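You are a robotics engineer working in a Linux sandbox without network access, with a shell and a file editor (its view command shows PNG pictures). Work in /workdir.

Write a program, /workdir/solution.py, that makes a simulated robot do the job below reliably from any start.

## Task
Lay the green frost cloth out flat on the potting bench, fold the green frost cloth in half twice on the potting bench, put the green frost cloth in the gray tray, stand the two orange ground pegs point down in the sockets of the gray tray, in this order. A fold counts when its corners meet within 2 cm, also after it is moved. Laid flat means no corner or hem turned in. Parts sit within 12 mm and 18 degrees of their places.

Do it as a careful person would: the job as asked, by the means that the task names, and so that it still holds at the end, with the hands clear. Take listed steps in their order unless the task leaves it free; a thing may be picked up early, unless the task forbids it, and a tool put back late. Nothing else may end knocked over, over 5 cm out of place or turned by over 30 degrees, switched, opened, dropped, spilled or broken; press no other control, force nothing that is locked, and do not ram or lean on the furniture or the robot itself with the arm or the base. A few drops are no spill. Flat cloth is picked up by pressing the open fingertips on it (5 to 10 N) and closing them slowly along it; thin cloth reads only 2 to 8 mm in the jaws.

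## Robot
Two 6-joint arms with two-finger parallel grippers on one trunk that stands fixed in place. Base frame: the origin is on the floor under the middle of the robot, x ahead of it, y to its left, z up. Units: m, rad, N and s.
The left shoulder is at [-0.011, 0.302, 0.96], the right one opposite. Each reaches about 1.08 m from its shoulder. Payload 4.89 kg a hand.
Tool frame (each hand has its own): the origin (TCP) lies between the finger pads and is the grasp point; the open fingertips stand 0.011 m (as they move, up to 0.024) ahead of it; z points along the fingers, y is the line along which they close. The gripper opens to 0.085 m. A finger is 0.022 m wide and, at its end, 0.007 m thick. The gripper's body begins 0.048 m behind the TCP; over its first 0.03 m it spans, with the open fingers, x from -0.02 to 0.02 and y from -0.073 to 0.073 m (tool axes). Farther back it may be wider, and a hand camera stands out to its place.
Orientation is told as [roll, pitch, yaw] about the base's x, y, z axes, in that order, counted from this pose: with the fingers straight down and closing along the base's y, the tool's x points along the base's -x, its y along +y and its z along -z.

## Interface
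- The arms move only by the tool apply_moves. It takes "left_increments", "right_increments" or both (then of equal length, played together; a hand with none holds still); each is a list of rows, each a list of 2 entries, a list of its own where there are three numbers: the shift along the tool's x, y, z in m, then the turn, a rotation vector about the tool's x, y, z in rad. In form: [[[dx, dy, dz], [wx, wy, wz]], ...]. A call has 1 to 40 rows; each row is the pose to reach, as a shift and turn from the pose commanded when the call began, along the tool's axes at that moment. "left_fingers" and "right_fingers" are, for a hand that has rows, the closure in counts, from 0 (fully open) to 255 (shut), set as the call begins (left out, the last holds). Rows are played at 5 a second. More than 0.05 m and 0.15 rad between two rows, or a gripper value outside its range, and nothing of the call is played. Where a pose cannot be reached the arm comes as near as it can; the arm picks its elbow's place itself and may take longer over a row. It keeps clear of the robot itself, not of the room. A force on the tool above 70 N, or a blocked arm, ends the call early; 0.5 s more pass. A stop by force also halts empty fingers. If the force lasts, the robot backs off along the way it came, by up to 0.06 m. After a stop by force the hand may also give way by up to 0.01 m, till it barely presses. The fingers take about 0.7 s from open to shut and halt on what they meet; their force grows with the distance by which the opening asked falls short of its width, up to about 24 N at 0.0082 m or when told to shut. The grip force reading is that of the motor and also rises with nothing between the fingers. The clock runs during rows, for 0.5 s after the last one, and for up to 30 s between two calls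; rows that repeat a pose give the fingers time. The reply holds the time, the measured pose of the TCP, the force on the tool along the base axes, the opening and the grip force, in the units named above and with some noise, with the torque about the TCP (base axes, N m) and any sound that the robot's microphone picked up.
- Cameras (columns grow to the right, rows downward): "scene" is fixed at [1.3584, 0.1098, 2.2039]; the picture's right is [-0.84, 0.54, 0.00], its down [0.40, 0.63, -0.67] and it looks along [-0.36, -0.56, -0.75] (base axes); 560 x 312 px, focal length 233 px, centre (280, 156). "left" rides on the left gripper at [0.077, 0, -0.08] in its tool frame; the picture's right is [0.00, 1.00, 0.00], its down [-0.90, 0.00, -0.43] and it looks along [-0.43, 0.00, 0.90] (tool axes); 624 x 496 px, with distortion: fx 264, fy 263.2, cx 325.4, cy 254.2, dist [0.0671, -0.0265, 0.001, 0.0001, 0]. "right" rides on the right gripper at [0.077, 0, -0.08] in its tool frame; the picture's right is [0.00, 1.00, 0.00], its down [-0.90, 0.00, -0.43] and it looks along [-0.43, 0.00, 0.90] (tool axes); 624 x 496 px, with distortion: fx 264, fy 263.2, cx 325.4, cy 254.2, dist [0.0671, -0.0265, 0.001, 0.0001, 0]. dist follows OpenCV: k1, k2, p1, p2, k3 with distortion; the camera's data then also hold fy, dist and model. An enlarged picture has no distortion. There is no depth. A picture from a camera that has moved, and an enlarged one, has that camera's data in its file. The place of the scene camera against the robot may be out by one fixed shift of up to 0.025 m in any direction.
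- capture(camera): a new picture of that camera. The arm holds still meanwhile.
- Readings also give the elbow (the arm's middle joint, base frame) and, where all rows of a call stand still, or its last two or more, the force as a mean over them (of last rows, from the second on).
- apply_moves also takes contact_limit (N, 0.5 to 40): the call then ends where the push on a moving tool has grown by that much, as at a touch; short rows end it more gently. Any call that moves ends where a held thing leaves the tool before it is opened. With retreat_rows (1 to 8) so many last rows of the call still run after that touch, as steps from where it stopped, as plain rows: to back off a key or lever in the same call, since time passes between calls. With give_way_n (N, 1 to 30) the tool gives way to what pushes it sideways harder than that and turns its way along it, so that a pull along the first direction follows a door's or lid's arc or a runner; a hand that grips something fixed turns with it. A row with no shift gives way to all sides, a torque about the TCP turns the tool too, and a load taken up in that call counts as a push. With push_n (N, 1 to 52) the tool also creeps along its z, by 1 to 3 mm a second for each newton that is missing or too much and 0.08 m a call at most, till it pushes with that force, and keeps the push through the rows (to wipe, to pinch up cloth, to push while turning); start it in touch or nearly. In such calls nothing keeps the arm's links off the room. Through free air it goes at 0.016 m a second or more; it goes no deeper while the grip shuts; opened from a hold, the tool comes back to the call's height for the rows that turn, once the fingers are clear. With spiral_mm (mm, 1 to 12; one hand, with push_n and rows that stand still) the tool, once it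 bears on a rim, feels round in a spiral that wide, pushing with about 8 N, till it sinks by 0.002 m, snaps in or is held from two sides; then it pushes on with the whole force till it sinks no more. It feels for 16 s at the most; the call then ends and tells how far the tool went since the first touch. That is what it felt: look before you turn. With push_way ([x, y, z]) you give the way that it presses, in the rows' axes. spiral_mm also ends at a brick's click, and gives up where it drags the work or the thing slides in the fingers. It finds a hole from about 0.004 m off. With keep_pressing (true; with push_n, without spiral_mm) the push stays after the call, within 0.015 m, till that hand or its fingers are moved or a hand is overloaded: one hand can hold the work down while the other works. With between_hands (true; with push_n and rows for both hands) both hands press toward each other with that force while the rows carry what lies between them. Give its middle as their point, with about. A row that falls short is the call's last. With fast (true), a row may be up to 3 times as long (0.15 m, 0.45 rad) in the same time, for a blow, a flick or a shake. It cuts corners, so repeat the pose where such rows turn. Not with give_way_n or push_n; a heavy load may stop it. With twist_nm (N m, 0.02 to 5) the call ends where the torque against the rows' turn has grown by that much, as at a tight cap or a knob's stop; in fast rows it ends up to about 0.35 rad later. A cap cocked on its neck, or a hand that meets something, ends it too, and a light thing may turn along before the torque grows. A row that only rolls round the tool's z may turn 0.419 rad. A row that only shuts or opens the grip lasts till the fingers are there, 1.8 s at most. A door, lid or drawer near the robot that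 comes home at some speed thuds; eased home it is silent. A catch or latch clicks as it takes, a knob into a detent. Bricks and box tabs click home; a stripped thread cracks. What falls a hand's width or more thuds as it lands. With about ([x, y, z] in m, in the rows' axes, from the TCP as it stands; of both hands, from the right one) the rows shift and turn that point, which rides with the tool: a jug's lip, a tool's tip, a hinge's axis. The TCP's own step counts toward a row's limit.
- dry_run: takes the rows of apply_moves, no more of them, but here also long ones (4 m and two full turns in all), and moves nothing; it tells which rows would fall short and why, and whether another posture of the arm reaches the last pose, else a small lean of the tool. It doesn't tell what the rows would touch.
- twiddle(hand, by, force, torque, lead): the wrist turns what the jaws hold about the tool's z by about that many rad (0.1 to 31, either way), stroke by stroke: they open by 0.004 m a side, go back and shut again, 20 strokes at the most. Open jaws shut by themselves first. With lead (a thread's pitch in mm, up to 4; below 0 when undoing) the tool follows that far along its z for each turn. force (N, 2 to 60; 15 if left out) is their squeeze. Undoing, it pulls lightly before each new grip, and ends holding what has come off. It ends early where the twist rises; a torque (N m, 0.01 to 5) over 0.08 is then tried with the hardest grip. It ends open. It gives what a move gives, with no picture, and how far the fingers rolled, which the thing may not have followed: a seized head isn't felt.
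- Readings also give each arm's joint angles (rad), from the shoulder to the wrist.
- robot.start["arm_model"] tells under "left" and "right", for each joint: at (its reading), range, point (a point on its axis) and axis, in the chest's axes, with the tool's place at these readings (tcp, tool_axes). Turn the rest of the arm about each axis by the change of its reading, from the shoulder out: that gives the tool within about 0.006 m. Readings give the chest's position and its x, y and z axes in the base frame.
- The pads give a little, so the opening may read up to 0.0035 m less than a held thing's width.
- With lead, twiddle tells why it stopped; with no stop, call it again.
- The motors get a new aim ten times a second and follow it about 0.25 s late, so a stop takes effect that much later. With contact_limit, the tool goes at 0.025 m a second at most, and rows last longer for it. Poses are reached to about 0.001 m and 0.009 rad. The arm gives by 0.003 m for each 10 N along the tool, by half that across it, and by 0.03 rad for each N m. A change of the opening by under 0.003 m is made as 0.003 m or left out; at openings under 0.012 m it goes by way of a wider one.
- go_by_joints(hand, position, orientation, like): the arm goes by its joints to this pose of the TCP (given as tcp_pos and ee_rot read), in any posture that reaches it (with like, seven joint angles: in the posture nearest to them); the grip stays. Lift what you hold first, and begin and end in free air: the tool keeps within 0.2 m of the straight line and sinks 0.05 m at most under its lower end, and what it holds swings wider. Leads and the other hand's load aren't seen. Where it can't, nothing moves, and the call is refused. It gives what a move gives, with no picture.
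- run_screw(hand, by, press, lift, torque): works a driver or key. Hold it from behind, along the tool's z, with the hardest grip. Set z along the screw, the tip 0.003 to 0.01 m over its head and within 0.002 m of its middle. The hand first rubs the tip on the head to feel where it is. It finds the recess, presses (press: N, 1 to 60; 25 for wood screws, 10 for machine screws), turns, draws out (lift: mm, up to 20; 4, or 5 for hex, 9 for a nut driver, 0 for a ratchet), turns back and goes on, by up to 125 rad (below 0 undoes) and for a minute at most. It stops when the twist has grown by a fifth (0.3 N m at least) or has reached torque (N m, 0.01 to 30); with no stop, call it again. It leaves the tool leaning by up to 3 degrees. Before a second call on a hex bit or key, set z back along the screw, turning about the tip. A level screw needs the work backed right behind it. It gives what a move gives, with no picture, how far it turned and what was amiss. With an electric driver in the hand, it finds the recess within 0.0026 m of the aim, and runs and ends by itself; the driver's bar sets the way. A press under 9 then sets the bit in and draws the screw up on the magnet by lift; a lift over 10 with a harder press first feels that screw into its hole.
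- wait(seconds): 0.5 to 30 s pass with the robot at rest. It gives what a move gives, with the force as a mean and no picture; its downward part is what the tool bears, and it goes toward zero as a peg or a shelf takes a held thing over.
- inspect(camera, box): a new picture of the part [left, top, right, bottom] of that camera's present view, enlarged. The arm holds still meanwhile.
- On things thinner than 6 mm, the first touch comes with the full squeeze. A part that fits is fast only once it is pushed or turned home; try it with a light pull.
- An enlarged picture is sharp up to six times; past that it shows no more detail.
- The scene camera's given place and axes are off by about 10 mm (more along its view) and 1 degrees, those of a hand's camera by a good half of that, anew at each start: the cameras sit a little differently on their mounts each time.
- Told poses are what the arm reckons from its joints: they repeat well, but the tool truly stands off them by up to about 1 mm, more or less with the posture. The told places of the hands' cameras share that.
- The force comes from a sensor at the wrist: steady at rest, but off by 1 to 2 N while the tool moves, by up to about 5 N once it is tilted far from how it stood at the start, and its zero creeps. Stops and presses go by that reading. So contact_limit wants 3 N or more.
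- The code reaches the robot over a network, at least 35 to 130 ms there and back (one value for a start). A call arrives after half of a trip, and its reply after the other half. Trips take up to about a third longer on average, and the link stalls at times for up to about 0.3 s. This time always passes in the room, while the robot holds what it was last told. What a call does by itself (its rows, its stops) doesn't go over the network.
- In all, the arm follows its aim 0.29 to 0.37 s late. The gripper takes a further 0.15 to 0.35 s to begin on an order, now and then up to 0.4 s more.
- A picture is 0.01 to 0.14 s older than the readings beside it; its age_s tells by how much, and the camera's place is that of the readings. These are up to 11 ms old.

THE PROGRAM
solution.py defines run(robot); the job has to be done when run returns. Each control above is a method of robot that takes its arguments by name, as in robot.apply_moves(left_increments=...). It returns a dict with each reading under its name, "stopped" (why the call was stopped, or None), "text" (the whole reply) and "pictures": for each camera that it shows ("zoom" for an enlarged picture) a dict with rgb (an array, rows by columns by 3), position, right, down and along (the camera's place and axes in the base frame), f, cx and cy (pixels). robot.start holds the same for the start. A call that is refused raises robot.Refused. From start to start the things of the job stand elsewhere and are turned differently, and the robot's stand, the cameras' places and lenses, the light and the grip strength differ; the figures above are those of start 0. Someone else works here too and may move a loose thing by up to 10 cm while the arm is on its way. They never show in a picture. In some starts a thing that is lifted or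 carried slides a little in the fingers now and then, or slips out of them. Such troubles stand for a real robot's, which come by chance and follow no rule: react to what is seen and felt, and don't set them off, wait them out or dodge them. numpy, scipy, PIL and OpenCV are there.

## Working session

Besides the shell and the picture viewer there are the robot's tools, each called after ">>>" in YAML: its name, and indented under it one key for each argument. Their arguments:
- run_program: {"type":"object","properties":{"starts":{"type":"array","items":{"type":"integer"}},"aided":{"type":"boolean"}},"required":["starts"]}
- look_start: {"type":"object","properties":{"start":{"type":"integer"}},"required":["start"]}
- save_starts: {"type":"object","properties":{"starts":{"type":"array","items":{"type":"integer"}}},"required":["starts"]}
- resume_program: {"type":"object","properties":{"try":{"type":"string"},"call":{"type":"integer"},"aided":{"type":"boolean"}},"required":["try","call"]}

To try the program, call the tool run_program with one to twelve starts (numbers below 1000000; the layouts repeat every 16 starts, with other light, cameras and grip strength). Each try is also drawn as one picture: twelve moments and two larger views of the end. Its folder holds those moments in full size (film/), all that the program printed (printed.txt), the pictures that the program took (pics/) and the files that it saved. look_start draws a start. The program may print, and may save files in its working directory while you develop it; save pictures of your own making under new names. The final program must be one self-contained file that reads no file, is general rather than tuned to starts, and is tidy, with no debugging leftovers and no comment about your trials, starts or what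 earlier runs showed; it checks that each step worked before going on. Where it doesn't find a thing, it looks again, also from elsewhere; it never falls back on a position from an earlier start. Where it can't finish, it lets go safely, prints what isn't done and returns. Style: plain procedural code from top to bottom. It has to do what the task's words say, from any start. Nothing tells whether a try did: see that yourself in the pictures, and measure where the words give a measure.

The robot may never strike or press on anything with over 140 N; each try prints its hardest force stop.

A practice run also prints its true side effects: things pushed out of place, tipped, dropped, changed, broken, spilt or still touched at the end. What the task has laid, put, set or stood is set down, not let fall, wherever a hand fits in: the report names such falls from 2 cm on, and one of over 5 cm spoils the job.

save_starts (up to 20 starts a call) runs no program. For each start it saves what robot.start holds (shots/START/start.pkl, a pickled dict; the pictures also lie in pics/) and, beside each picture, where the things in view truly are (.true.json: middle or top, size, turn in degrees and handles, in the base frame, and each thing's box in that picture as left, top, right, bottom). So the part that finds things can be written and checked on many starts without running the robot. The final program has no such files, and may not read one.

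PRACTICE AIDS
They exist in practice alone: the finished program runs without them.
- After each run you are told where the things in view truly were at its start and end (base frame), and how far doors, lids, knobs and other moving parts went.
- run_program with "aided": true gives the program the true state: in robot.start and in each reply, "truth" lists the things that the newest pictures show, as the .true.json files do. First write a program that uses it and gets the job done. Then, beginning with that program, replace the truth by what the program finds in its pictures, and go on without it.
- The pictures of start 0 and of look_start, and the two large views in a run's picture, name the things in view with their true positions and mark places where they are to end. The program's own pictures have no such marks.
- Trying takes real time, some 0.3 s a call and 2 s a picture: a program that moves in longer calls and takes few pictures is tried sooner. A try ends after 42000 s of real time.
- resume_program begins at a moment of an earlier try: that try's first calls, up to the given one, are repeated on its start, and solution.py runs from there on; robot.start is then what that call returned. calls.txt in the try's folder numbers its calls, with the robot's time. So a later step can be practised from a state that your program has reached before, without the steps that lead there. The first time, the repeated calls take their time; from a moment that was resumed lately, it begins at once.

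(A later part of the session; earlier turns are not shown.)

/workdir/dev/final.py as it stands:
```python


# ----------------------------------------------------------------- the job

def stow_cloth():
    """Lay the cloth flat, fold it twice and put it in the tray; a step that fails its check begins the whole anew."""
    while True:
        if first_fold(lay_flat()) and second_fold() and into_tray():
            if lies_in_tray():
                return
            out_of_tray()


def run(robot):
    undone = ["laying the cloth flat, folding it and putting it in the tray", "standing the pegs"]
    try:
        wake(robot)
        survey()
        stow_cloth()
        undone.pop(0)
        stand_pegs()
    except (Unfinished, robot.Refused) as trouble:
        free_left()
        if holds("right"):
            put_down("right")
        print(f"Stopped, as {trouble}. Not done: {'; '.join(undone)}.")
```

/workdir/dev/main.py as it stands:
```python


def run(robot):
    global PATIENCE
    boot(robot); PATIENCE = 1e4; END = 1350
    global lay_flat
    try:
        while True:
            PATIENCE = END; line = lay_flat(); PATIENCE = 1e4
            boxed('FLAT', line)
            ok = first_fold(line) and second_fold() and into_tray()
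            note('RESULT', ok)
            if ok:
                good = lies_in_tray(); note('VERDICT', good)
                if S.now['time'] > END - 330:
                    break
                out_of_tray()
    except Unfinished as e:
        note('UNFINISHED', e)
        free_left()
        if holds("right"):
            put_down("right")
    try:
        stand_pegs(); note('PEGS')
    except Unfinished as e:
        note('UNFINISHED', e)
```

View /workdir/dev/m.png

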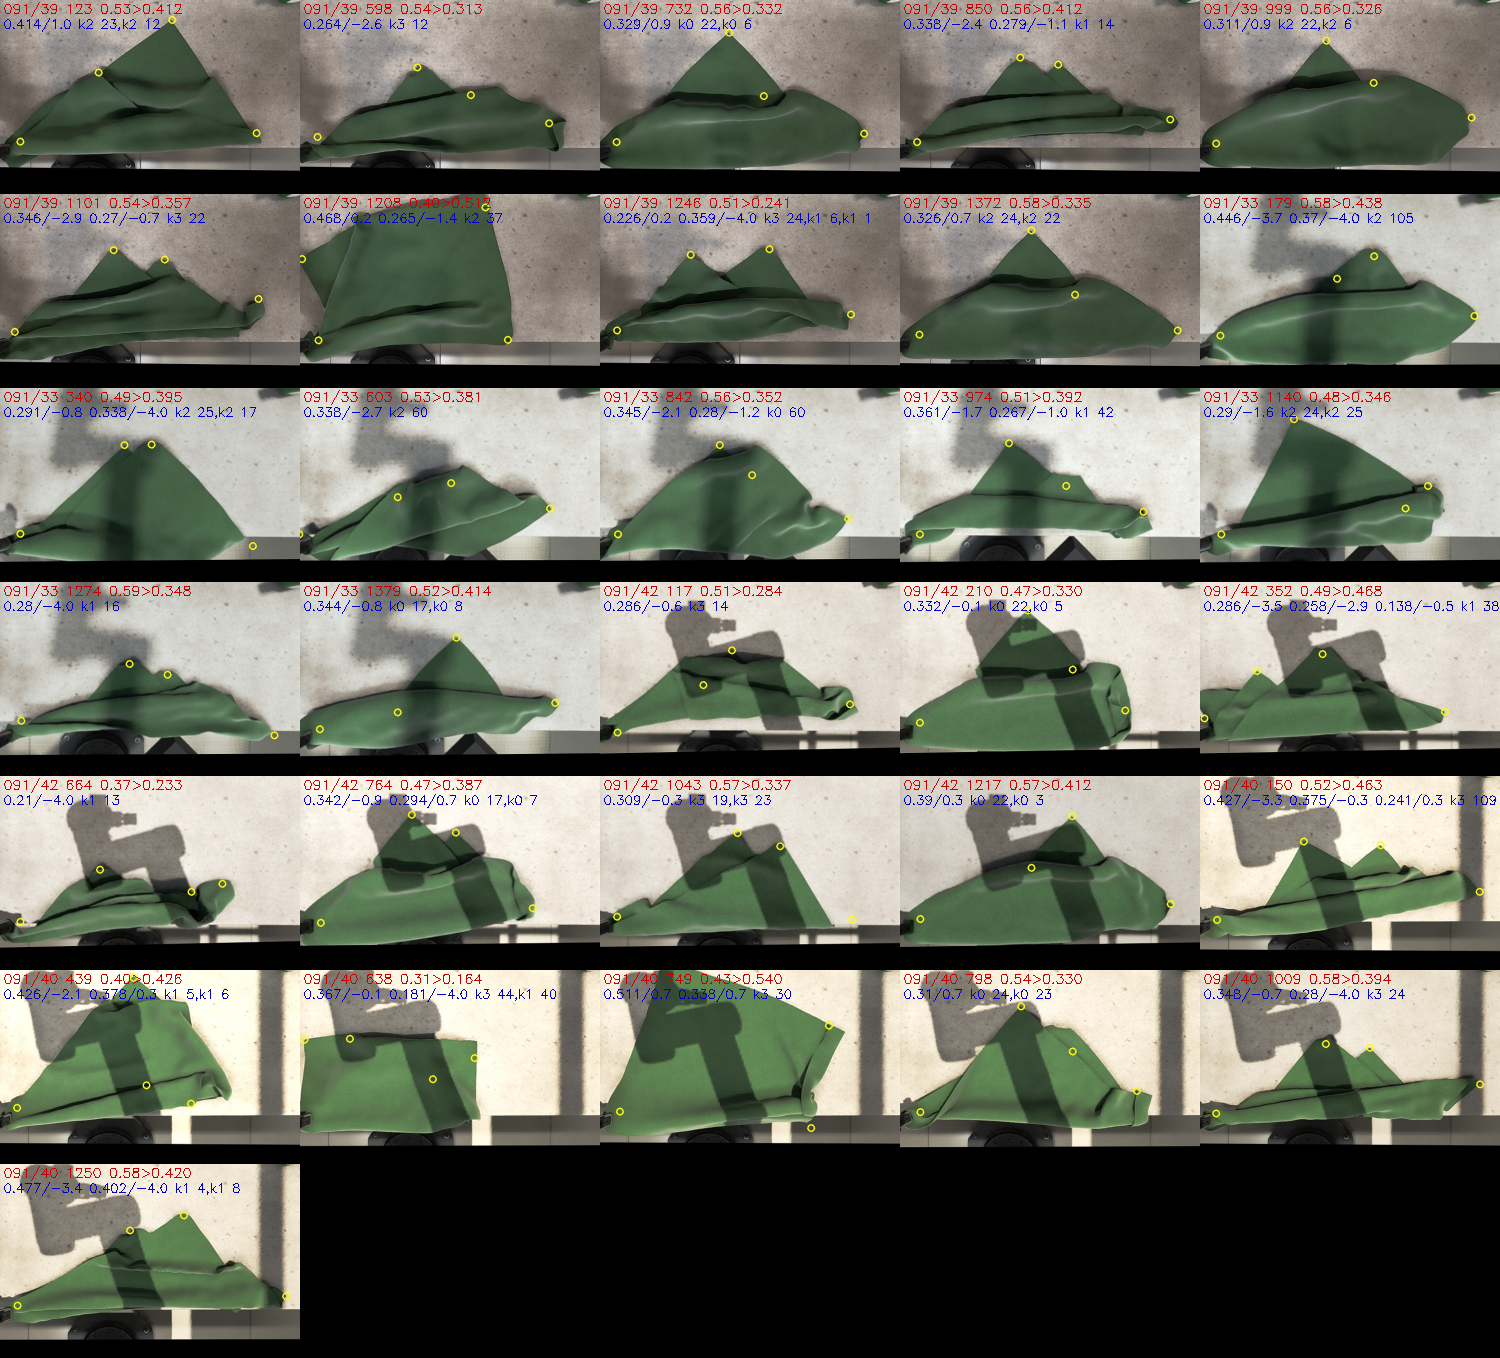

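```bash
cd /workdir && wc -l dev/core.py dev/flat.py dev/fold.py dev/pegs.py dev/final.py dev/main.py && cat dev/core.py
```

```text
  677 dev/core.py
  432 dev/flat.py
  285 dev/fold.py
  195 dev/pegs.py
   26 dev/final.py
   26 dev/main.py
 1641 total
from collections import defaultdict
from types import SimpleNamespace

import cv2
import numpy as np
from scipy.ndimage import gaussian_filter1d, maximum_filter1d
from scipy.optimize import least_squares
from scipy.spatial.distance import cdist
from scipy.spatial.transform import Rotation

HANDS = ("left", "right")
DOWN = np.diag([-1.0, 1.0, -1.0])
SHORT, LONG = 0.374, 0.453
EDGE, FAR, SIDE = -0.264, 0.138, -0.195
RIGHTWARD, DRAG = np.array([0.0, -1.0]), np.array([0.914, -0.407])
PLUMB = np.pi / 2
TIP, SWIFT = 0.024, 0.1
SLANT = 0.9
BOTTLE = np.array([(0.048, -0.763, 0.05), (0.048, -0.763, 0.1), (0.048, -0.763, 0.15), (0.042, -0.748, 0.21), (0.07, -0.82, 0.21)])
RIM = 0.063
SOCKET = (-0.157, 0.06)
FINGERS_ROW = 318
PATIENCE = 3600
APART = {"left": 0.25, "right": 0.55}
S = SimpleNamespace(slant=0.0)


class Unfinished(Exception):
    """A step could not be done."""


# ---------------------------------------------------------------- geometry

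def unit(v):
    return np.asarray(v, float) / np.linalg.norm(v)


def heading(v):
    return np.arctan2(v[1], v[0])


def along(angle):
    return np.array([np.cos(angle), np.sin(angle)])


def wrap(angle):
    return (angle + np.pi) % (2 * np.pi) - np.pi


def cross(a, b):
    return a[..., 0] * b[..., 1] - a[..., 1] * b[..., 0]


def to_bench(point):
    return S.axes.T @ (np.asarray(point) - S.origin)


def set_frame(origin, yaw):
    """Work in the frame with this origin and yaw from now on."""
    S.origin, S.axes = np.array(origin, float), Rotation.from_euler("z", yaw).as_matrix()
    S.shoulder = {h: to_bench(np.add(S.robot.start["chest position"], S.robot.start["arm_model"][h]["point"][0]))
                  for h in HANDS}
    S.aim = {}
    for hand in HANDS:
        take_bearings(hand, 0.0)


def take_bearings(hand, yaw_near):
    """Make the pose that a hand has the one that it is meant to have."""
    place, axes = tool(hand)
    roll, pitch, yaw = Rotation.from_matrix(axes @ DOWN).as_euler("xyz")
    S.aim[hand] = np.array([*place, yaw_near + wrap(yaw - yaw_near), -pitch, roll])


def tool(hand):
    axes = Rotation.from_euler("xyz", S.now[hand + "_ee_rot"]).as_matrix() @ DOWN
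    return to_bench(S.now[hand + "_tcp_pos"]), S.axes.T @ axes


def attitude(yaw=0.0, tilt=0.0, roll=0.0):
    return Rotation.from_euler("xyz", [roll, -tilt, yaw]).as_matrix() @ DOWN


def leaning(yaw, tilt, roll, swing):
    """An attitude's angles after the wrist has swung toward a level direction by as much as that is long."""
    axes = Rotation.from_rotvec([-swing[1], swing[0], 0]).as_matrix() @ attitude(yaw, tilt, roll)
    roll, pitch, turned = Rotation.from_matrix(axes @ DOWN).as_euler("xyz")
    return yaw + wrap(turned - yaw), -pitch, roll


def arm_span(hand, place, axes):
    """How far upper arm and forearm must stretch for a tool pose, and the arm's bearing."""
    wrist = place - 0.242 * axes[:, 2] - S.shoulder[hand]
    offset = -0.134 if hand == "left" else 0.134
    bearing = heading(wrist) - np.arcsin(np.clip(offset / np.hypot(*wrist[:2]), -1, 1))
    side = np.array([*along(bearing + np.pi / 2), 0])
    return np.linalg.norm(wrist - offset * side - 0.1 * unit(np.cross(axes[:, 2], side))), bearing


def bearing_to(hand, spot):
    return arm_span(hand, np.array([*spot[:2], 0.0]), DOWN)[1]


def skeleton(hand, place, axes):
    """Points along the middle of an arm's links for a tool pose."""
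    span, bearing = arm_span(hand, place, axes)
    side = np.array([*along(bearing + np.pi / 2), 0])
    base, offset, centre = S.shoulder[hand], (-0.134 if hand == "left" else 0.134) * side, place - 0.242 * axes[:, 2]
    wrist = centre - 0.1 * unit(np.cross(axes[:, 2], side))
    way, run = unit(wrist - offset - base), min(0.425, (span ** 2 + 0.425 ** 2 - 0.392 ** 2) / (2 * span))
    elbow = base + run * way + np.sqrt(0.425 ** 2 - run ** 2) * np.cross(way, side)
    joints = [base, base + offset, elbow + offset, elbow, wrist - offset, wrist, centre, place + axes @ [0.03, 0, -0.07]]
    return np.concatenate([np.linspace(a, b, 10) for a, b in zip(joints, joints[1:])])


def strain(hand, place, axes):
    """By how much a tool pose is too far out, too near the arm's base or too near the bottle, and where to lean."""
    links, (span, bearing) = skeleton(hand, place, axes), arm_span(hand, place, axes)
    outward = np.array([*along(bearing), (place - links[0])[2]])
    cramped = max(0.18 - cdist(links[60:], links[:20]).min(), 0.2 - np.hypot(*(links[60] - links[0])[:2]), 0.161 - span)
    return max((span - 0.805, outward), (cramped, (links[0] - place) * [1, 1, 0]),
               (0.105 - cdist(links[30:], BOTTLE).min(), np.array([0, -1, 0])), key=lambda pair: pair[0])


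def reaching(hand, pose, most=1.6):
    """The tool's place and axes for a pose, leaning about the fingertips as far as the arm demands."""
    axes, options = attitude(*pose[3:]), []
    tips = pose[:3] + TIP * axes[:, 2]
    for _ in np.arange(0, most, 0.03):
        place = tips - TIP * axes[:, 2]
        excess, way = strain(hand, place, axes)
        options.append((excess, place, axes))
        if excess < 0:
            break
        axes = Rotation.from_rotvec(0.03 * unit(np.cross(axes[:, 2], way))).as_matrix() @ axes
    return min(options, key=lambda option: option[0])[1:]


def clearance(poses):
    """The least distance between the two arms' links, with the hands at these poses or else where they are."""
    return cdist(*(skeleton(h, *reaching(h, np.array(poses.get(h, S.aim[h]), float))) for h in HANDS)).min()


def within_reach(hand, pose):
    """Whether a hand can take a pose just as it is given."""
    return strain(hand, np.array(pose[:3]), attitude(*pose[3:]))[0] < 0 and abs(pose[3] - bearing_to(hand, pose)) < 2.8


def farthest(hand, y, z, lean):
    """How far over the bench a hand gets along a line, leaning by no more than so much."""
    for x in np.arange(0.2, EDGE, -0.01):
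        if strain(hand, *reaching(hand, np.array([x, y, z + TIP, 0, 0, 0]), lean))[0] < 0:
            break
    return x


# ------------------------------------------------------------------ motion

def act(name, **args):
    reply = getattr(S.robot, name)(**args)
    if "left_tcp_pos" in reply:
        S.now = reply
    return reply


def between(hand, start, end, share):
    """A pose part of the way from one to another, passing wide of the arm's base."""
    pose, base = start + share * (end - start), S.shoulder[hand][:2]
    radius = max(np.linalg.norm(pose[:2] - base), min(0.3, *(np.linalg.norm(p[:2] - base) for p in (start, end))))
    return np.array([*(base + radius * unit(pose[:2] - base)), *pose[2:]])


def move(step=0.045, fingers=None, settle=0, limit=None, returning=False, **ways):
    """Lead hands through poses (x, y, z, yaw, tilt, roll); what is None or left out stays.

    A limit, in newtons, ends the way at a touch. True if the hands arrived undisturbed.
    """
    pace, origin = max(1.0, step / 0.045), {h: [tuple(S.aim[h])] for h in ways}
    rows = {h: [tool(h)] for h in ways}
    for leg in zip(*ways.values()):
        ends = {h: np.array([old if new is None else new for old, new in zip(S.aim[h], [*pose] + [None] * 6)])
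                for h, pose in zip(ways, leg)}
        count = max(max(np.linalg.norm((ends[h] - S.aim[h])[:3]) / step,
                        np.linalg.norm((ends[h] - S.aim[h])[3:]) / (0.13 * pace)) for h in ways)
        for share in [*np.linspace(0, 1, int(count) + 2)[1:], 1.0][:None if pace > 1 and count > 0.1 else -1]:
            poses = {h: reaching(h, between(h, S.aim[h], ends[h], share)) for h in ways}
            gaps = {h: (place - rows[h][-1][0], Rotation.from_matrix(rows[h][-1][1].T @ axes).as_rotvec())
                    for h, (place, axes) in poses.items()}
            parts = 1 + int(max(max(np.linalg.norm(shift) / 0.048, np.linalg.norm(turn) / 0.14)
                                for shift, turn in gaps.values()) / pace)
            for hand, (shift, turn) in gaps.items():
                for _ in range(parts):
                    place, axes = rows[hand][-1]
                    rows[hand].append((place + shift / parts, axes @ Rotation.from_rotvec(turn / parts).as_matrix()))
        S.aim.update(ends)
    rows = {h: way + way[-1:] * settle for h, way in rows.items()}
    for first in range(0, len(next(iter(rows.values()))) - 1, 39):
        args = {"fast": True} if pace > 1 else {"contact_limit": limit} if limit else {}
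        for hand, way in rows.items():
            place, axes = way[first]
            args[hand + "_increments"] = [[(axes.T @ (p - place)).tolist(),
                                           Rotation.from_matrix(axes.T @ a).as_rotvec().tolist()]
                                          for p, a in way[first + 1:first + 40]]
            if fingers is not None:
                args[hand + "_fingers"] = fingers
        reply = act("apply_moves", **args)
        if reply["stopped"] or max(np.linalg.norm(tool(h)[0] - rows[h][:first + 40][-1][0]) for h in ways) > 0.012:
            for hand in ways:
                take_bearings(hand, S.aim[hand][3])
            if "other arm" in reply["text"] and not returning:
                move(returning=True, **origin)
            return False
    return True


def can_go(hand, *poses):
    """Whether the robot says that a hand gets through these poses just as they are given."""
    place, axes = tool(hand)
    rows = [[(axes.T @ (pose[:3] - place)).tolist(), Rotation.from_matrix(axes.T @ attitude(*pose[3:])).as_rotvec().tolist()]
            for pose in np.array(poses)]
    return "short" not in S.robot.dry_run(**{hand + "_increments": rows})["text"]


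def radius(hand):
    """How far a hand is from its arm's base. Near its base an arm is stiff."""
    return np.linalg.norm(S.aim[hand][:2] - S.shoulder[hand][:2])


def touch(hand, pose):
    """Go toward a pose till the hand meets something, the slower the stiffer the arm is; True if it did."""
    return not move(**{hand: [pose]}, step=np.interp(radius(hand), (0.3, 0.55), (0.002, 0.006)), limit=4)


def rise(hand, heights, **options):
    """Go straight up by these heights, counted from the commanded pose."""
    up = tool(hand)[1][2]
    act("apply_moves", **{hand + "_increments": [[(up * h).tolist(), [0, 0, 0]] for h in heights]}, **options)
    take_bearings(hand, S.aim[hand][3])


def load_on(hand):
    return S.now[hand + "_force"][2]


def press(hand, zero, load=0.0):
    """Lower or raise a hand that touches something, bit by bit, till its load is a few newtons over a zero."""
    for _ in range(7):
        if 2.5 < load < 14:
            break
        rise(hand, [np.sign(load - 8) * np.interp(radius(hand), (0.3, 0.6), (0.0005, 0.002))])
        load = load_on(hand) - zero; D.f.append('p%.0f' % load)
    take_bearings(hand, S.aim[hand][3])


def other(hand):
    return HANDS[hand == "left"]


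def parked(hand):
    """A pose for an idle hand, out of the other's way."""
    x, y = S.shoulder[hand][:2]
    spot = (max(x + 0.15, -0.45), min(y + 0.42, 0.67)) if hand == "left" else (max(x + 0.32, -0.25), -0.8)
    return (*spot, 0.36, 0.0, 0.0, 0.0)


def lift(hand, height):
    """The waypoint straight above a hand that is at least so high."""
    return None, None, max(S.aim[hand][2], height)


def park(hand):
    if np.linalg.norm(S.aim[hand] - parked(hand)) > 0.01:
        move(**{hand: [lift(hand, 0.2), parked(hand)]}, step=SWIFT, fingers=0)


def grip(hands, fingers, rows=2):
    args = {}
    for hand in hands:
        args[hand + "_increments"] = [[[0, 0, 0], [0, 0, 0]]] * rows
        args[hand + "_fingers"] = fingers
    act("apply_moves", **args)


def counts(opening):
    return int(round(255 * (1 - opening / 0.0853)))


# ------------------------------------------------------------------ seeing

def camera(picture, fix):
    """Place and axes of the camera in the working frame, with its mount's error taken out."""
    axes = S.axes.T @ np.array([picture["right"], picture["down"], picture["along"]]).T
    return to_bench(picture["position"]) + axes @ fix[:3], axes @ Rotation.from_rotvec(fix[3:]).as_matrix()


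def project(picture, fix, points):
    place, axes = camera(picture, fix)
    seen = (points - place) @ axes
    x, y = (np.clip(seen[..., i] / np.maximum(seen[..., 2], 1e-3), -1.5, 1.5) for i in (0, 1))
    k1, k2, p1, p2, k3 = picture.get("dist", np.zeros(5))
    r = x * x + y * y
    radial = 1 + k1 * r + k2 * r ** 2 + k3 * r ** 3
    x, y = x * radial + 2 * p1 * x * y + p2 * (r + 2 * x * x), y * radial + p1 * (r + 2 * y * y) + 2 * p2 * x * y
    return np.stack([picture["cx"] + picture["f"] * x, picture["cy"] + picture.get("fy", picture["f"]) * y], -1)


def top_view(picture, fix, middle, half, height, cell):
    """The picture drawn onto a level square (columns along x, rows along y), and which cells it shows."""
    ticks = np.arange(-half, half, cell)
    x, y = np.meshgrid(middle[0] + ticks, middle[1] + ticks)
    pixels = project(picture, fix, np.dstack([x, y, np.full_like(x, height)])).astype(np.float32)
    rgb = cv2.remap(np.ascontiguousarray(picture["rgb"]), pixels, None, cv2.INTER_CUBIC)
    shown = (pixels > 1).all(-1) & (pixels < np.array(picture["rgb"].shape[1::-1]) - 2).all(-1)
    return SimpleNamespace(rgb=rgb, shown=shown, pixels=pixels, corner=np.array(middle[:2]) - half, cell=cell, x=x, y=y)


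def logs_of(view):
    return np.log(cv2.GaussianBlur(view.rgb.astype(np.float32), (0, 0), 1.0) + 6).transpose(2, 0, 1)


def green_of(view):
    """Cells that are greener than the bench round them, in light or shade."""
    red, green, blue = logs_of(view)
    tint = green - (red + blue) / 2
    ground = np.median(np.append(tint[view.shown & (tint < 0.12)], 0.02))
    mask = ((tint > ground + 0.075) & (green > red - 0.05) & view.shown).astype(np.uint8)
    return cv2.morphologyEx(cv2.medianBlur(mask, 3), cv2.MORPH_CLOSE, np.ones((3, 3)))


def outline_of(view, mask):
    """The largest patch's border, counterclockwise, a point every millimetre; None without one."""
    borders = cv2.findContours(mask, cv2.RETR_EXTERNAL, cv2.CHAIN_APPROX_NONE)[0]
    border = max(borders, key=cv2.contourArea, default=None)
    if border is None or cv2.contourArea(border) * view.cell ** 2 < 0.0004:
        return None
    line = gaussian_filter1d(border[:, 0] * view.cell + view.corner, 1.0, axis=0, mode="wrap")
    line = line if cross(line, np.roll(line, -1, 0)).sum() > 0 else line[::-1]
    length = np.concatenate([[0], np.cumsum(np.linalg.norm(np.diff(line, axis=0), axis=1))])
    return np.stack([np.interp(np.arange(0, length[-1], 0.001), length, line[:, i]) for i in (0, 1)], 1)


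def straight_run(line):
    """How many millimetres of a line run straight from its start."""
    for length in range(10, min(len(line) // 2, 600), 5):
        if np.abs(cross(line[:length] - line[0], unit(line[length] - line[0]))).max() > 0.0012 + 0.000025 * length:
< truncated lines 354-396 >
...), (run, -0.012)) for run in np.linspace(-0.02, 0.035, 5)) / 5
        head = sum(stands_out(along(angle), (-0.04, side), (-0.022, 1.2 * side), (-0.056, side), (-0.04, 2.2 * side))
                   for side in (0.009, -0.009)) / 2
        merit = cv2.GaussianBlur(np.minimum(shaft, (shaft + head) / 2), (0, 0), 1.0)
        best, angles = np.maximum(best, merit), np.where(merit > best, angle, angles)
    return [SimpleNamespace(place=view.corner + 0.002 * cell[::-1] + 0.001 - view.cell / 2, way=along(angles[tuple(cell)]))
            for cell in np.argwhere((best > 0.88) & (best == cv2.dilate(best, np.ones((13, 13)))))]


def shade_of(view):
    """A function that gives the view's brightness, on a logarithmic scale, at places."""
    shade = np.log(cv2.cvtColor(view.rgb, cv2.COLOR_RGB2GRAY).astype(np.float32) + 10)
    shade = cv2.GaussianBlur(shade, (0, 0), 0.0006 / view.cell)
    return lambda points: cv2.remap(shade, ((points - view.corner) / view.cell).astype(np.float32), None,
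                                    cv2.INTER_LINEAR, borderMode=cv2.BORDER_REPLICATE)


def rings_in(view):
    """Places that look like a socket's mouth in a view drawn at its height, with their merits, the best first."""
    at, grid = shade_of(view), np.dstack([view.x, view.y])
    rings = sum(np.tanh((at(grid + 0.012 * way) - at(grid + 0.0085 * way)) / 0.2)
                for way in along(np.arange(16) * np.pi / 8).T) / 16 * view.shown
    rings = cv2.GaussianBlur(rings.astype(np.float32), (0, 0), 0.0007 / view.cell)
    peaks = (rings == cv2.dilate(rings, np.ones((15, 15)))) & (rings > 0.35)
    return sorted(zip(grid[peaks], rings[peaks]), key=lambda ring: -ring[1])[:25]


def tray_in(view):
    """The tray's middle, yaw and sockets in a view drawn at the height of its rim; None if it does not show."""
    at, rings, best = shade_of(view), rings_in(view), (0.9, None)
    for left, left_merit in rings:
        for right, right_merit in rings:
            if abs(np.linalg.norm(left - right) - 2 * SOCKET[1]) < 0.006:
                across = unit(left - right)
                ahead = np.array([across[1], -across[0]])
                middle = (left + right) / 2 - SOCKET[0] * ahead
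                walls = middle + np.array([np.outer(np.linspace(-0.13, 0.0, 30), ahead) + side * 0.122 * across
                                           for side in (1, -1)])
                rim = np.tanh(np.ptp([at(walls + shift * across) for shift in np.linspace(-0.004, 0.004, 7)], axis=0) / 0.3)
                merit = min(left_merit, right_merit) + rim.mean(1).min()
                if merit > best[0]:
                    best = merit, SimpleNamespace(middle=middle, yaw=heading(ahead), sockets=[left, right], merit=merit)
    return best[1]


def landmarks(picture):
    """Distinct spots on the bench in a picture: their rays in the camera's axes, looks and bearings."""
    place, axes = camera(picture, np.zeros(6))
    view = top_view(picture, np.zeros(6), place, 1.3 * place[2], 0.0, place[2] / 300)
    usable = (cv2.erode(view.shown.astype(np.uint8), np.ones((9, 9))) > 0) & (view.pixels[..., 1] < FINGERS_ROW)
    usable &= (view.x > EDGE) & (view.x < 0.2) & (view.y > -0.75)
    keys, looks = cv2.SIFT_create(2000, contrastThreshold=0.006).detectAndCompute(
        cv2.cvtColor(view.rgb, cv2.COLOR_RGB2GRAY), usable.astype(np.uint8))
    spots = np.array([[*((np.array(k.pt) - 0.25) * view.cell + view.corner), 0] for k in keys]).reshape(-1, 3)
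    return SimpleNamespace(spots=spots, rays=(spots - place) @ axes, looks=looks, angles=np.radians([k.angle for k in keys]))


def mount_error(pictures):
    """The camera's shift and turn on its mount that make the pictures agree."""
    marks, pairs = [landmarks(p) for p in pictures], []
    for i, a in enumerate(marks):
        for j, b in enumerate(marks[:i]):
            if min(len(a.spots), len(b.spots)) > 1:
                same = np.array([(m.queryIdx, m.trainIdx) for m, n in cv2.BFMatcher().knnMatch(a.looks, b.looks, k=2)
                                 if m.distance < 0.8 * n.distance], int).reshape(-1, 2).T
                same = same[:, (np.linalg.norm(a.spots[same[0]] - b.spots[same[1]], axis=1) < 0.04)
                            & (np.cos(a.angles[same[0]] - b.angles[same[1]]) > 0.9)]
                pairs.append(((i, a.rays[same[0]]), (j, b.rays[same[1]])))

    def misses(fix):
        cameras, gaps = [camera(p, fix) for p in pictures], [0.05 * fix]
        for pair in pairs:
            ends = []
            for index, rays in pair:
                place, rays = cameras[index][0], rays @ cameras[index][1].T
                ends.append(place[:2] - rays[:, :2] * place[2] / rays[:, 2:])
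            gaps.append((ends[0] - ends[1]).ravel())
        return np.concatenate(gaps)

    fix = np.zeros(6)
    for scale in (0.01, 0.003, 0.001, 0.0005):
        fix = least_squares(misses, fix, loss="cauchy", f_scale=scale, x_scale=0.01).x
    return fix


def snap(hand):
    return act("capture", camera=hand)["pictures"][hand]


def lens_now(hand):
    """The data of a hand's camera as it stands."""
    place, axes = tool(hand)
    return dict(S.lens[hand], position=S.origin + S.axes @ (place + axes @ S.mount[hand][0]),
                **dict(zip(("right", "down", "along"), (S.axes @ axes @ S.mount[hand][1]).T)))


def enlarged(hand, middle, half, height, lowest=FINGERS_ROW):
    """A sharp picture of a level square, from where the hand stands."""
    lens = lens_now(hand)
    pixels = project(lens, S.fix[hand], np.array([[middle[0] + a, middle[1] + b, height]
                                                  for a in (-half, 0, half) for b in (-half, 0, half)]))
    low, high = np.maximum(pixels.min(0), 0), np.minimum(pixels.max(0), [lens["rgb"].shape[1], lowest])
    return act("inspect", camera=hand, box=[int(v) for v in (*low, *high)])["pictures"]["zoom"]


def zoom(hand, middle, half, height=0.002, cell=0.001, lowest=FINGERS_ROW):
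    return top_view(enlarged(hand, middle, half, height, lowest), S.fix[hand], middle, half, height, cell)


def eye_pose(hand, eye, *angles):
    """The pose that puts the hand's camera at a place."""
    return (*(np.array(eye) - attitude(*angles) @ S.mount[hand][0]), *angles, *[0] * (3 - len(angles)))


# ------------------------------------------------------------------ survey

def wake(robot):
    S.robot, S.now = robot, robot.start
    set_frame((0, 0, 0.8), 0.0)
    S.lens = {h: robot.start["pictures"][h] for h in HANDS}
    S.fix = {h: np.zeros(6) for h in HANDS}
    S.mount = {}
    for hand in HANDS:
        (place, axes), (eye, eye_axes) = tool(hand), camera(S.lens[hand], S.fix[hand])
        S.mount[hand] = axes.T @ (eye - place), axes.T @ eye_axes


def find_kit():
    """Take the bench's frame roughly from the two pegs, seen from high above."""
    for ahead, aside, yaw in ((0.5, 0.0, 0.0), (0.6, 0.15, 0.3), (0.42, -0.15, -0.3), (0.65, -0.1, 0.0)):
        move(left=[(ahead, aside + 0.25, 0.47, yaw)], right=[(ahead, aside - 0.3, 0.47, yaw)], fingers=0, settle=1)
        for hand in HANDS:
            pegs = pegs_in(top_view(snap(hand), S.fix[hand], (0.6, 0.0), 0.8, 0.022, 0.002))
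            for a in pegs:
                for b in pegs:
                    gap = b.place - a.place
                    if 0.1 < np.linalg.norm(gap) < 0.18 and a.way @ b.way < -0.9 and cross(a.place, gap) > 0:
                        yaw = heading(gap) - np.pi / 2
                        set_frame((*((a.place + b.place) / 2 + 0.227 * along(yaw)), S.origin[2]), yaw)
                        return
    raise Unfinished("the pegs and the tray were not found")


def survey():
    """Measure the bench's height and edge, the cameras' mounts and the tray, whose middle becomes the frame's origin."""
    find_kit()
    move(left=[(-0.21, 0.2, 0.3, 0.0), (None, None, 0.055)], right=[(-0.05, -0.45, 0.4, 0.0), ()], fingers=255)
    if not touch("left", (None, None, -0.02)):
        raise Unfinished("the bench was not felt")
    S.origin[2] += tool("left")[0][2] - TIP
    S.aim["left"][2] = TIP
    move(left=[(None, None, 0.25)])
    eyes = {"left": (-0.2, 0.06, 0.32), "right": (-0.1, -0.45, 0.32)}
    pictures = {h: [] for h in HANDS}
    for angles in ((1.0, -0.2, 0.0), (0.0, -0.2, 0.4), (0.0, -0.2, -0.4), (-0.9, -0.2, 0.0), (0.0, 0.1, 0.0)):
        move(**{h: [eye_pose(h, eyes[h], *angles)] for h in HANDS}, fingers=0, settle=2)
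        for hand in HANDS:
            pictures[hand].append(snap(hand))
    for hand in HANDS:
        S.fix[hand] = mount_error(pictures[hand])
        note('fix', hand, (S.fix[hand] * 1000).round(1))
    tray = find_tray()
    set_frame(S.origin + S.axes @ [*tray.middle, 0], heading(S.axes[:, 0]) + tray.yaw)
    S.tray, S.brink = SimpleNamespace(middle=np.zeros(2), yaw=0.0), feel_edge()


def feel_edge():
    """Where the bench's front face is, by a touch with the side of the shut fingertips."""
    park("right")
    move(left=[lift("left", 0.15), (EDGE - 0.035, SIDE - 0.04, 0.1, 0.0, 0.0, 0.0), (None, None, TIP - 0.012)], fingers=255)
    if not touch("left", (EDGE + 0.02,)):
        raise Unfinished("the bench's edge was not felt")
    brink = tips_of("left")[0] + 0.011
    note('brink', round(brink, 4), S.now['left_force'])
    move(left=[(brink - 0.02,), lift("left", 0.15)])
    return brink


def find_tray():
    for x, y, z, yaw in ((-0.2, 0.0, 0.32, 0.0), (-0.17, 0.06, 0.36, 0.4), (-0.25, -0.05, 0.42, -0.3)):
        move(left=[eye_pose("left", (x, y, z), yaw, 0.0)], fingers=0, settle=1)
        tray = tray_in(zoom("left", (-0.1, 0.0), 0.2, RIM, 0.0007))
        if tray:
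            return tray
    raise Unfinished("the tray was not found")


# ------------------------------------------------------------------- cloth

def look_over(hand, eye, near, far):
    """Bring a hand's camera to a place, or as far toward it as the arm gets, with a stretch of the bench in view."""
    for x in np.arange(eye[0], -0.5, -0.02):
        pose = eye_pose(hand, (x, *eye[1:]), 0.0, np.arctan2(np.array([near, far]) - x, eye[2]).mean() - 0.18)
        if within_reach(hand, pose):
            break
    move(**{hand: [lift(hand, 0.15), pose]}, step=SWIFT, fingers=0, settle=1)


def overview():
    """The cloth's outline, seen by the right hand from above the free part of the bench."""
    for y, height, half in ((-0.45, 0.52, 0.36), (-0.35, 0.6, 0.5), (-0.55, 0.58, 0.5)):
        look_over("right", (max(-0.12, S.shoulder["right"][0] + 0.45), y, height), -0.3, 0.22)
        view = zoom("right", (-0.04, y - 0.02), half)
        line = outline_of(view, green_of(view) * ((view.x < -0.01) | (view.y > -0.725)) * (view.x < 0.25))
        shown('over', view, line)
        if line is not None and len(line) > 100:
            return line
    raise Unfinished("the cloth was not found")


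def roomy(spot, yaw, tilt, level):
    """Whether the hand and its camera stay clear of the bench, the kit and the things beyond the free part."""
    tips, axes = np.array([*spot, level]), attitude(yaw, tilt)
    x, y, z = tips + axes @ [0.1, 0, -0.104]
    body = tips + np.array([(a, b, -c) for a in (-0.03, 0.03) for b in (-0.06, 0.06) for c in (0.075, 0.1, 0.13)]) @ axes.T
    in_tray = (np.abs(body) < (0.15, 0.13, RIM + 0.008)).all(1).any() and not level
    return z > (0.1 if y > -0.16 else 0.06) and not (in_tray or x > -0.04 and y < -0.7 or x > 0.15 and y > -0.25)


def pinch_attitude(hand, spots, closing, yaw_near=None, level=0.0):
    """Yaw and tilt, with level fingertips, that reach some spots and close as nearly as may be along a direction."""
    bearing, options = bearing_to(hand, spots[0]), []
    for half_turn in (0, np.pi):
        for skew in np.arange(-8, 9) / 10:
            yaw = bearing + wrap(heading(closing) - np.pi / 2 + half_turn + skew - bearing)
            for tilt in np.arange(-8, 4) / 10:
                cost = 2 * abs(skew) + abs(tilt) + 0.15 * abs(yaw - (bearing if yaw_near is None else yaw_near))
                options.append((cost, yaw, tilt))
    for _, yaw, tilt in sorted(options):
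        if (roomy(spots[0], yaw, tilt, level)
                and all(within_reach(hand, tips_at(spot, z, yaw, tilt)) for spot in spots for z in (0.0, 0.03))
                and all(clearance({hand: tips_at(spots[0], z, yaw, tilt)}) > 0.175 for z in (0.0, 0.1))):
            return yaw, tilt
    return None


def tips_at(spot, height, yaw, tilt, roll=0.0):
    """The pose that has the shut fingertips at a height over a spot."""
    return (*(np.array([*spot, height]) - TIP * attitude(yaw, tilt, roll)[:, 2]), yaw, tilt, roll)


def tips_of(hand):
    place, axes = tool(hand)
    return place + TIP * axes[:, 2]


def holds(hand):
    return 0.0008 < S.now[hand + "_opening"] < 0.02


def ahead_at(opening):
    """How far the fingertips stand ahead of the TCP."""
    return TIP - 0.057 + np.sqrt(0.057 ** 2 - (opening / 2 - 0.0063) ** 2)


def standing(spot, height, opening, yaw, tilt, roll):
    """The pose that has the point between the fingertips over a spot and their lowest edge at a height."""
    axes = attitude(yaw, tilt, roll)
    drop = 0.011 * abs(axes[2, 0]) + (opening / 2 + 0.007) * abs(axes[2, 1])
    return (*(np.array([*spot, height + drop]) - ahead_at(opening) * axes[:, 2]), yaw, tilt, roll)


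def hold_at(hand, place, inward, depth, yaw_near=None, level=0.0):
    """How a hand may pinch the cloth so far inward of a place; None if it cannot."""
    stance = pinch_attitude(hand, [place + share * depth * inward for share in (0.45, 1.0)], inward, yaw_near, level)
    return stance and SimpleNamespace(spot=place[:2] + depth * inward, depth=depth, yaw=stance[0], tilt=stance[1],
                                      side=np.sign(along(stance[0] + np.pi / 2) @ inward))


def pinch(hand, hold, roll=0.07, level=0.0):
    """Press the open fingertips on the cloth, close them along it and lift a little; tells the opening.

    The roll lowers the outer finger, for an edge. A stiff arm closes the fingers bit by bit and eases off.
    """
    stance, wide = (hold.yaw, hold.tilt, roll * hold.side), min(2 * hold.depth + 0.01, 0.062) if roll else 0.045
    way = [lift(hand, level + 0.1)] + [tips_at(hold.spot, level + z, *stance) for z in (0.08, 0.015)]
    move(**{hand: way}, fingers=counts(wide), settle=1)
    zero = load_on(hand); D.f = []
    touch(hand, tips_at(hold.spot, -0.015, *stance))
    press(hand, zero)
    if wide > 0.055 or radius(hand) < 0.58:
        for opening in (0.7 * wide + 0.003, 0.4 * wide + 0.008, 0.02, 0.016, 0.0125):
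            grip([hand], counts(opening), rows=1)
            load = load_on(hand) - zero; D.f.append(round(load))
            if load > 9:
                rise(hand, [min(0.00013 * (load - 4), 0.004)])
        rise(hand, [0.001])
    rise(hand, [0, 0.008, 0.016], **{hand + "_fingers": 255})
    note('   pinch', hand, hold.depth, S.now[hand + "_opening"], near(hand), *D.f)
    return S.now[hand + "_opening"]
```

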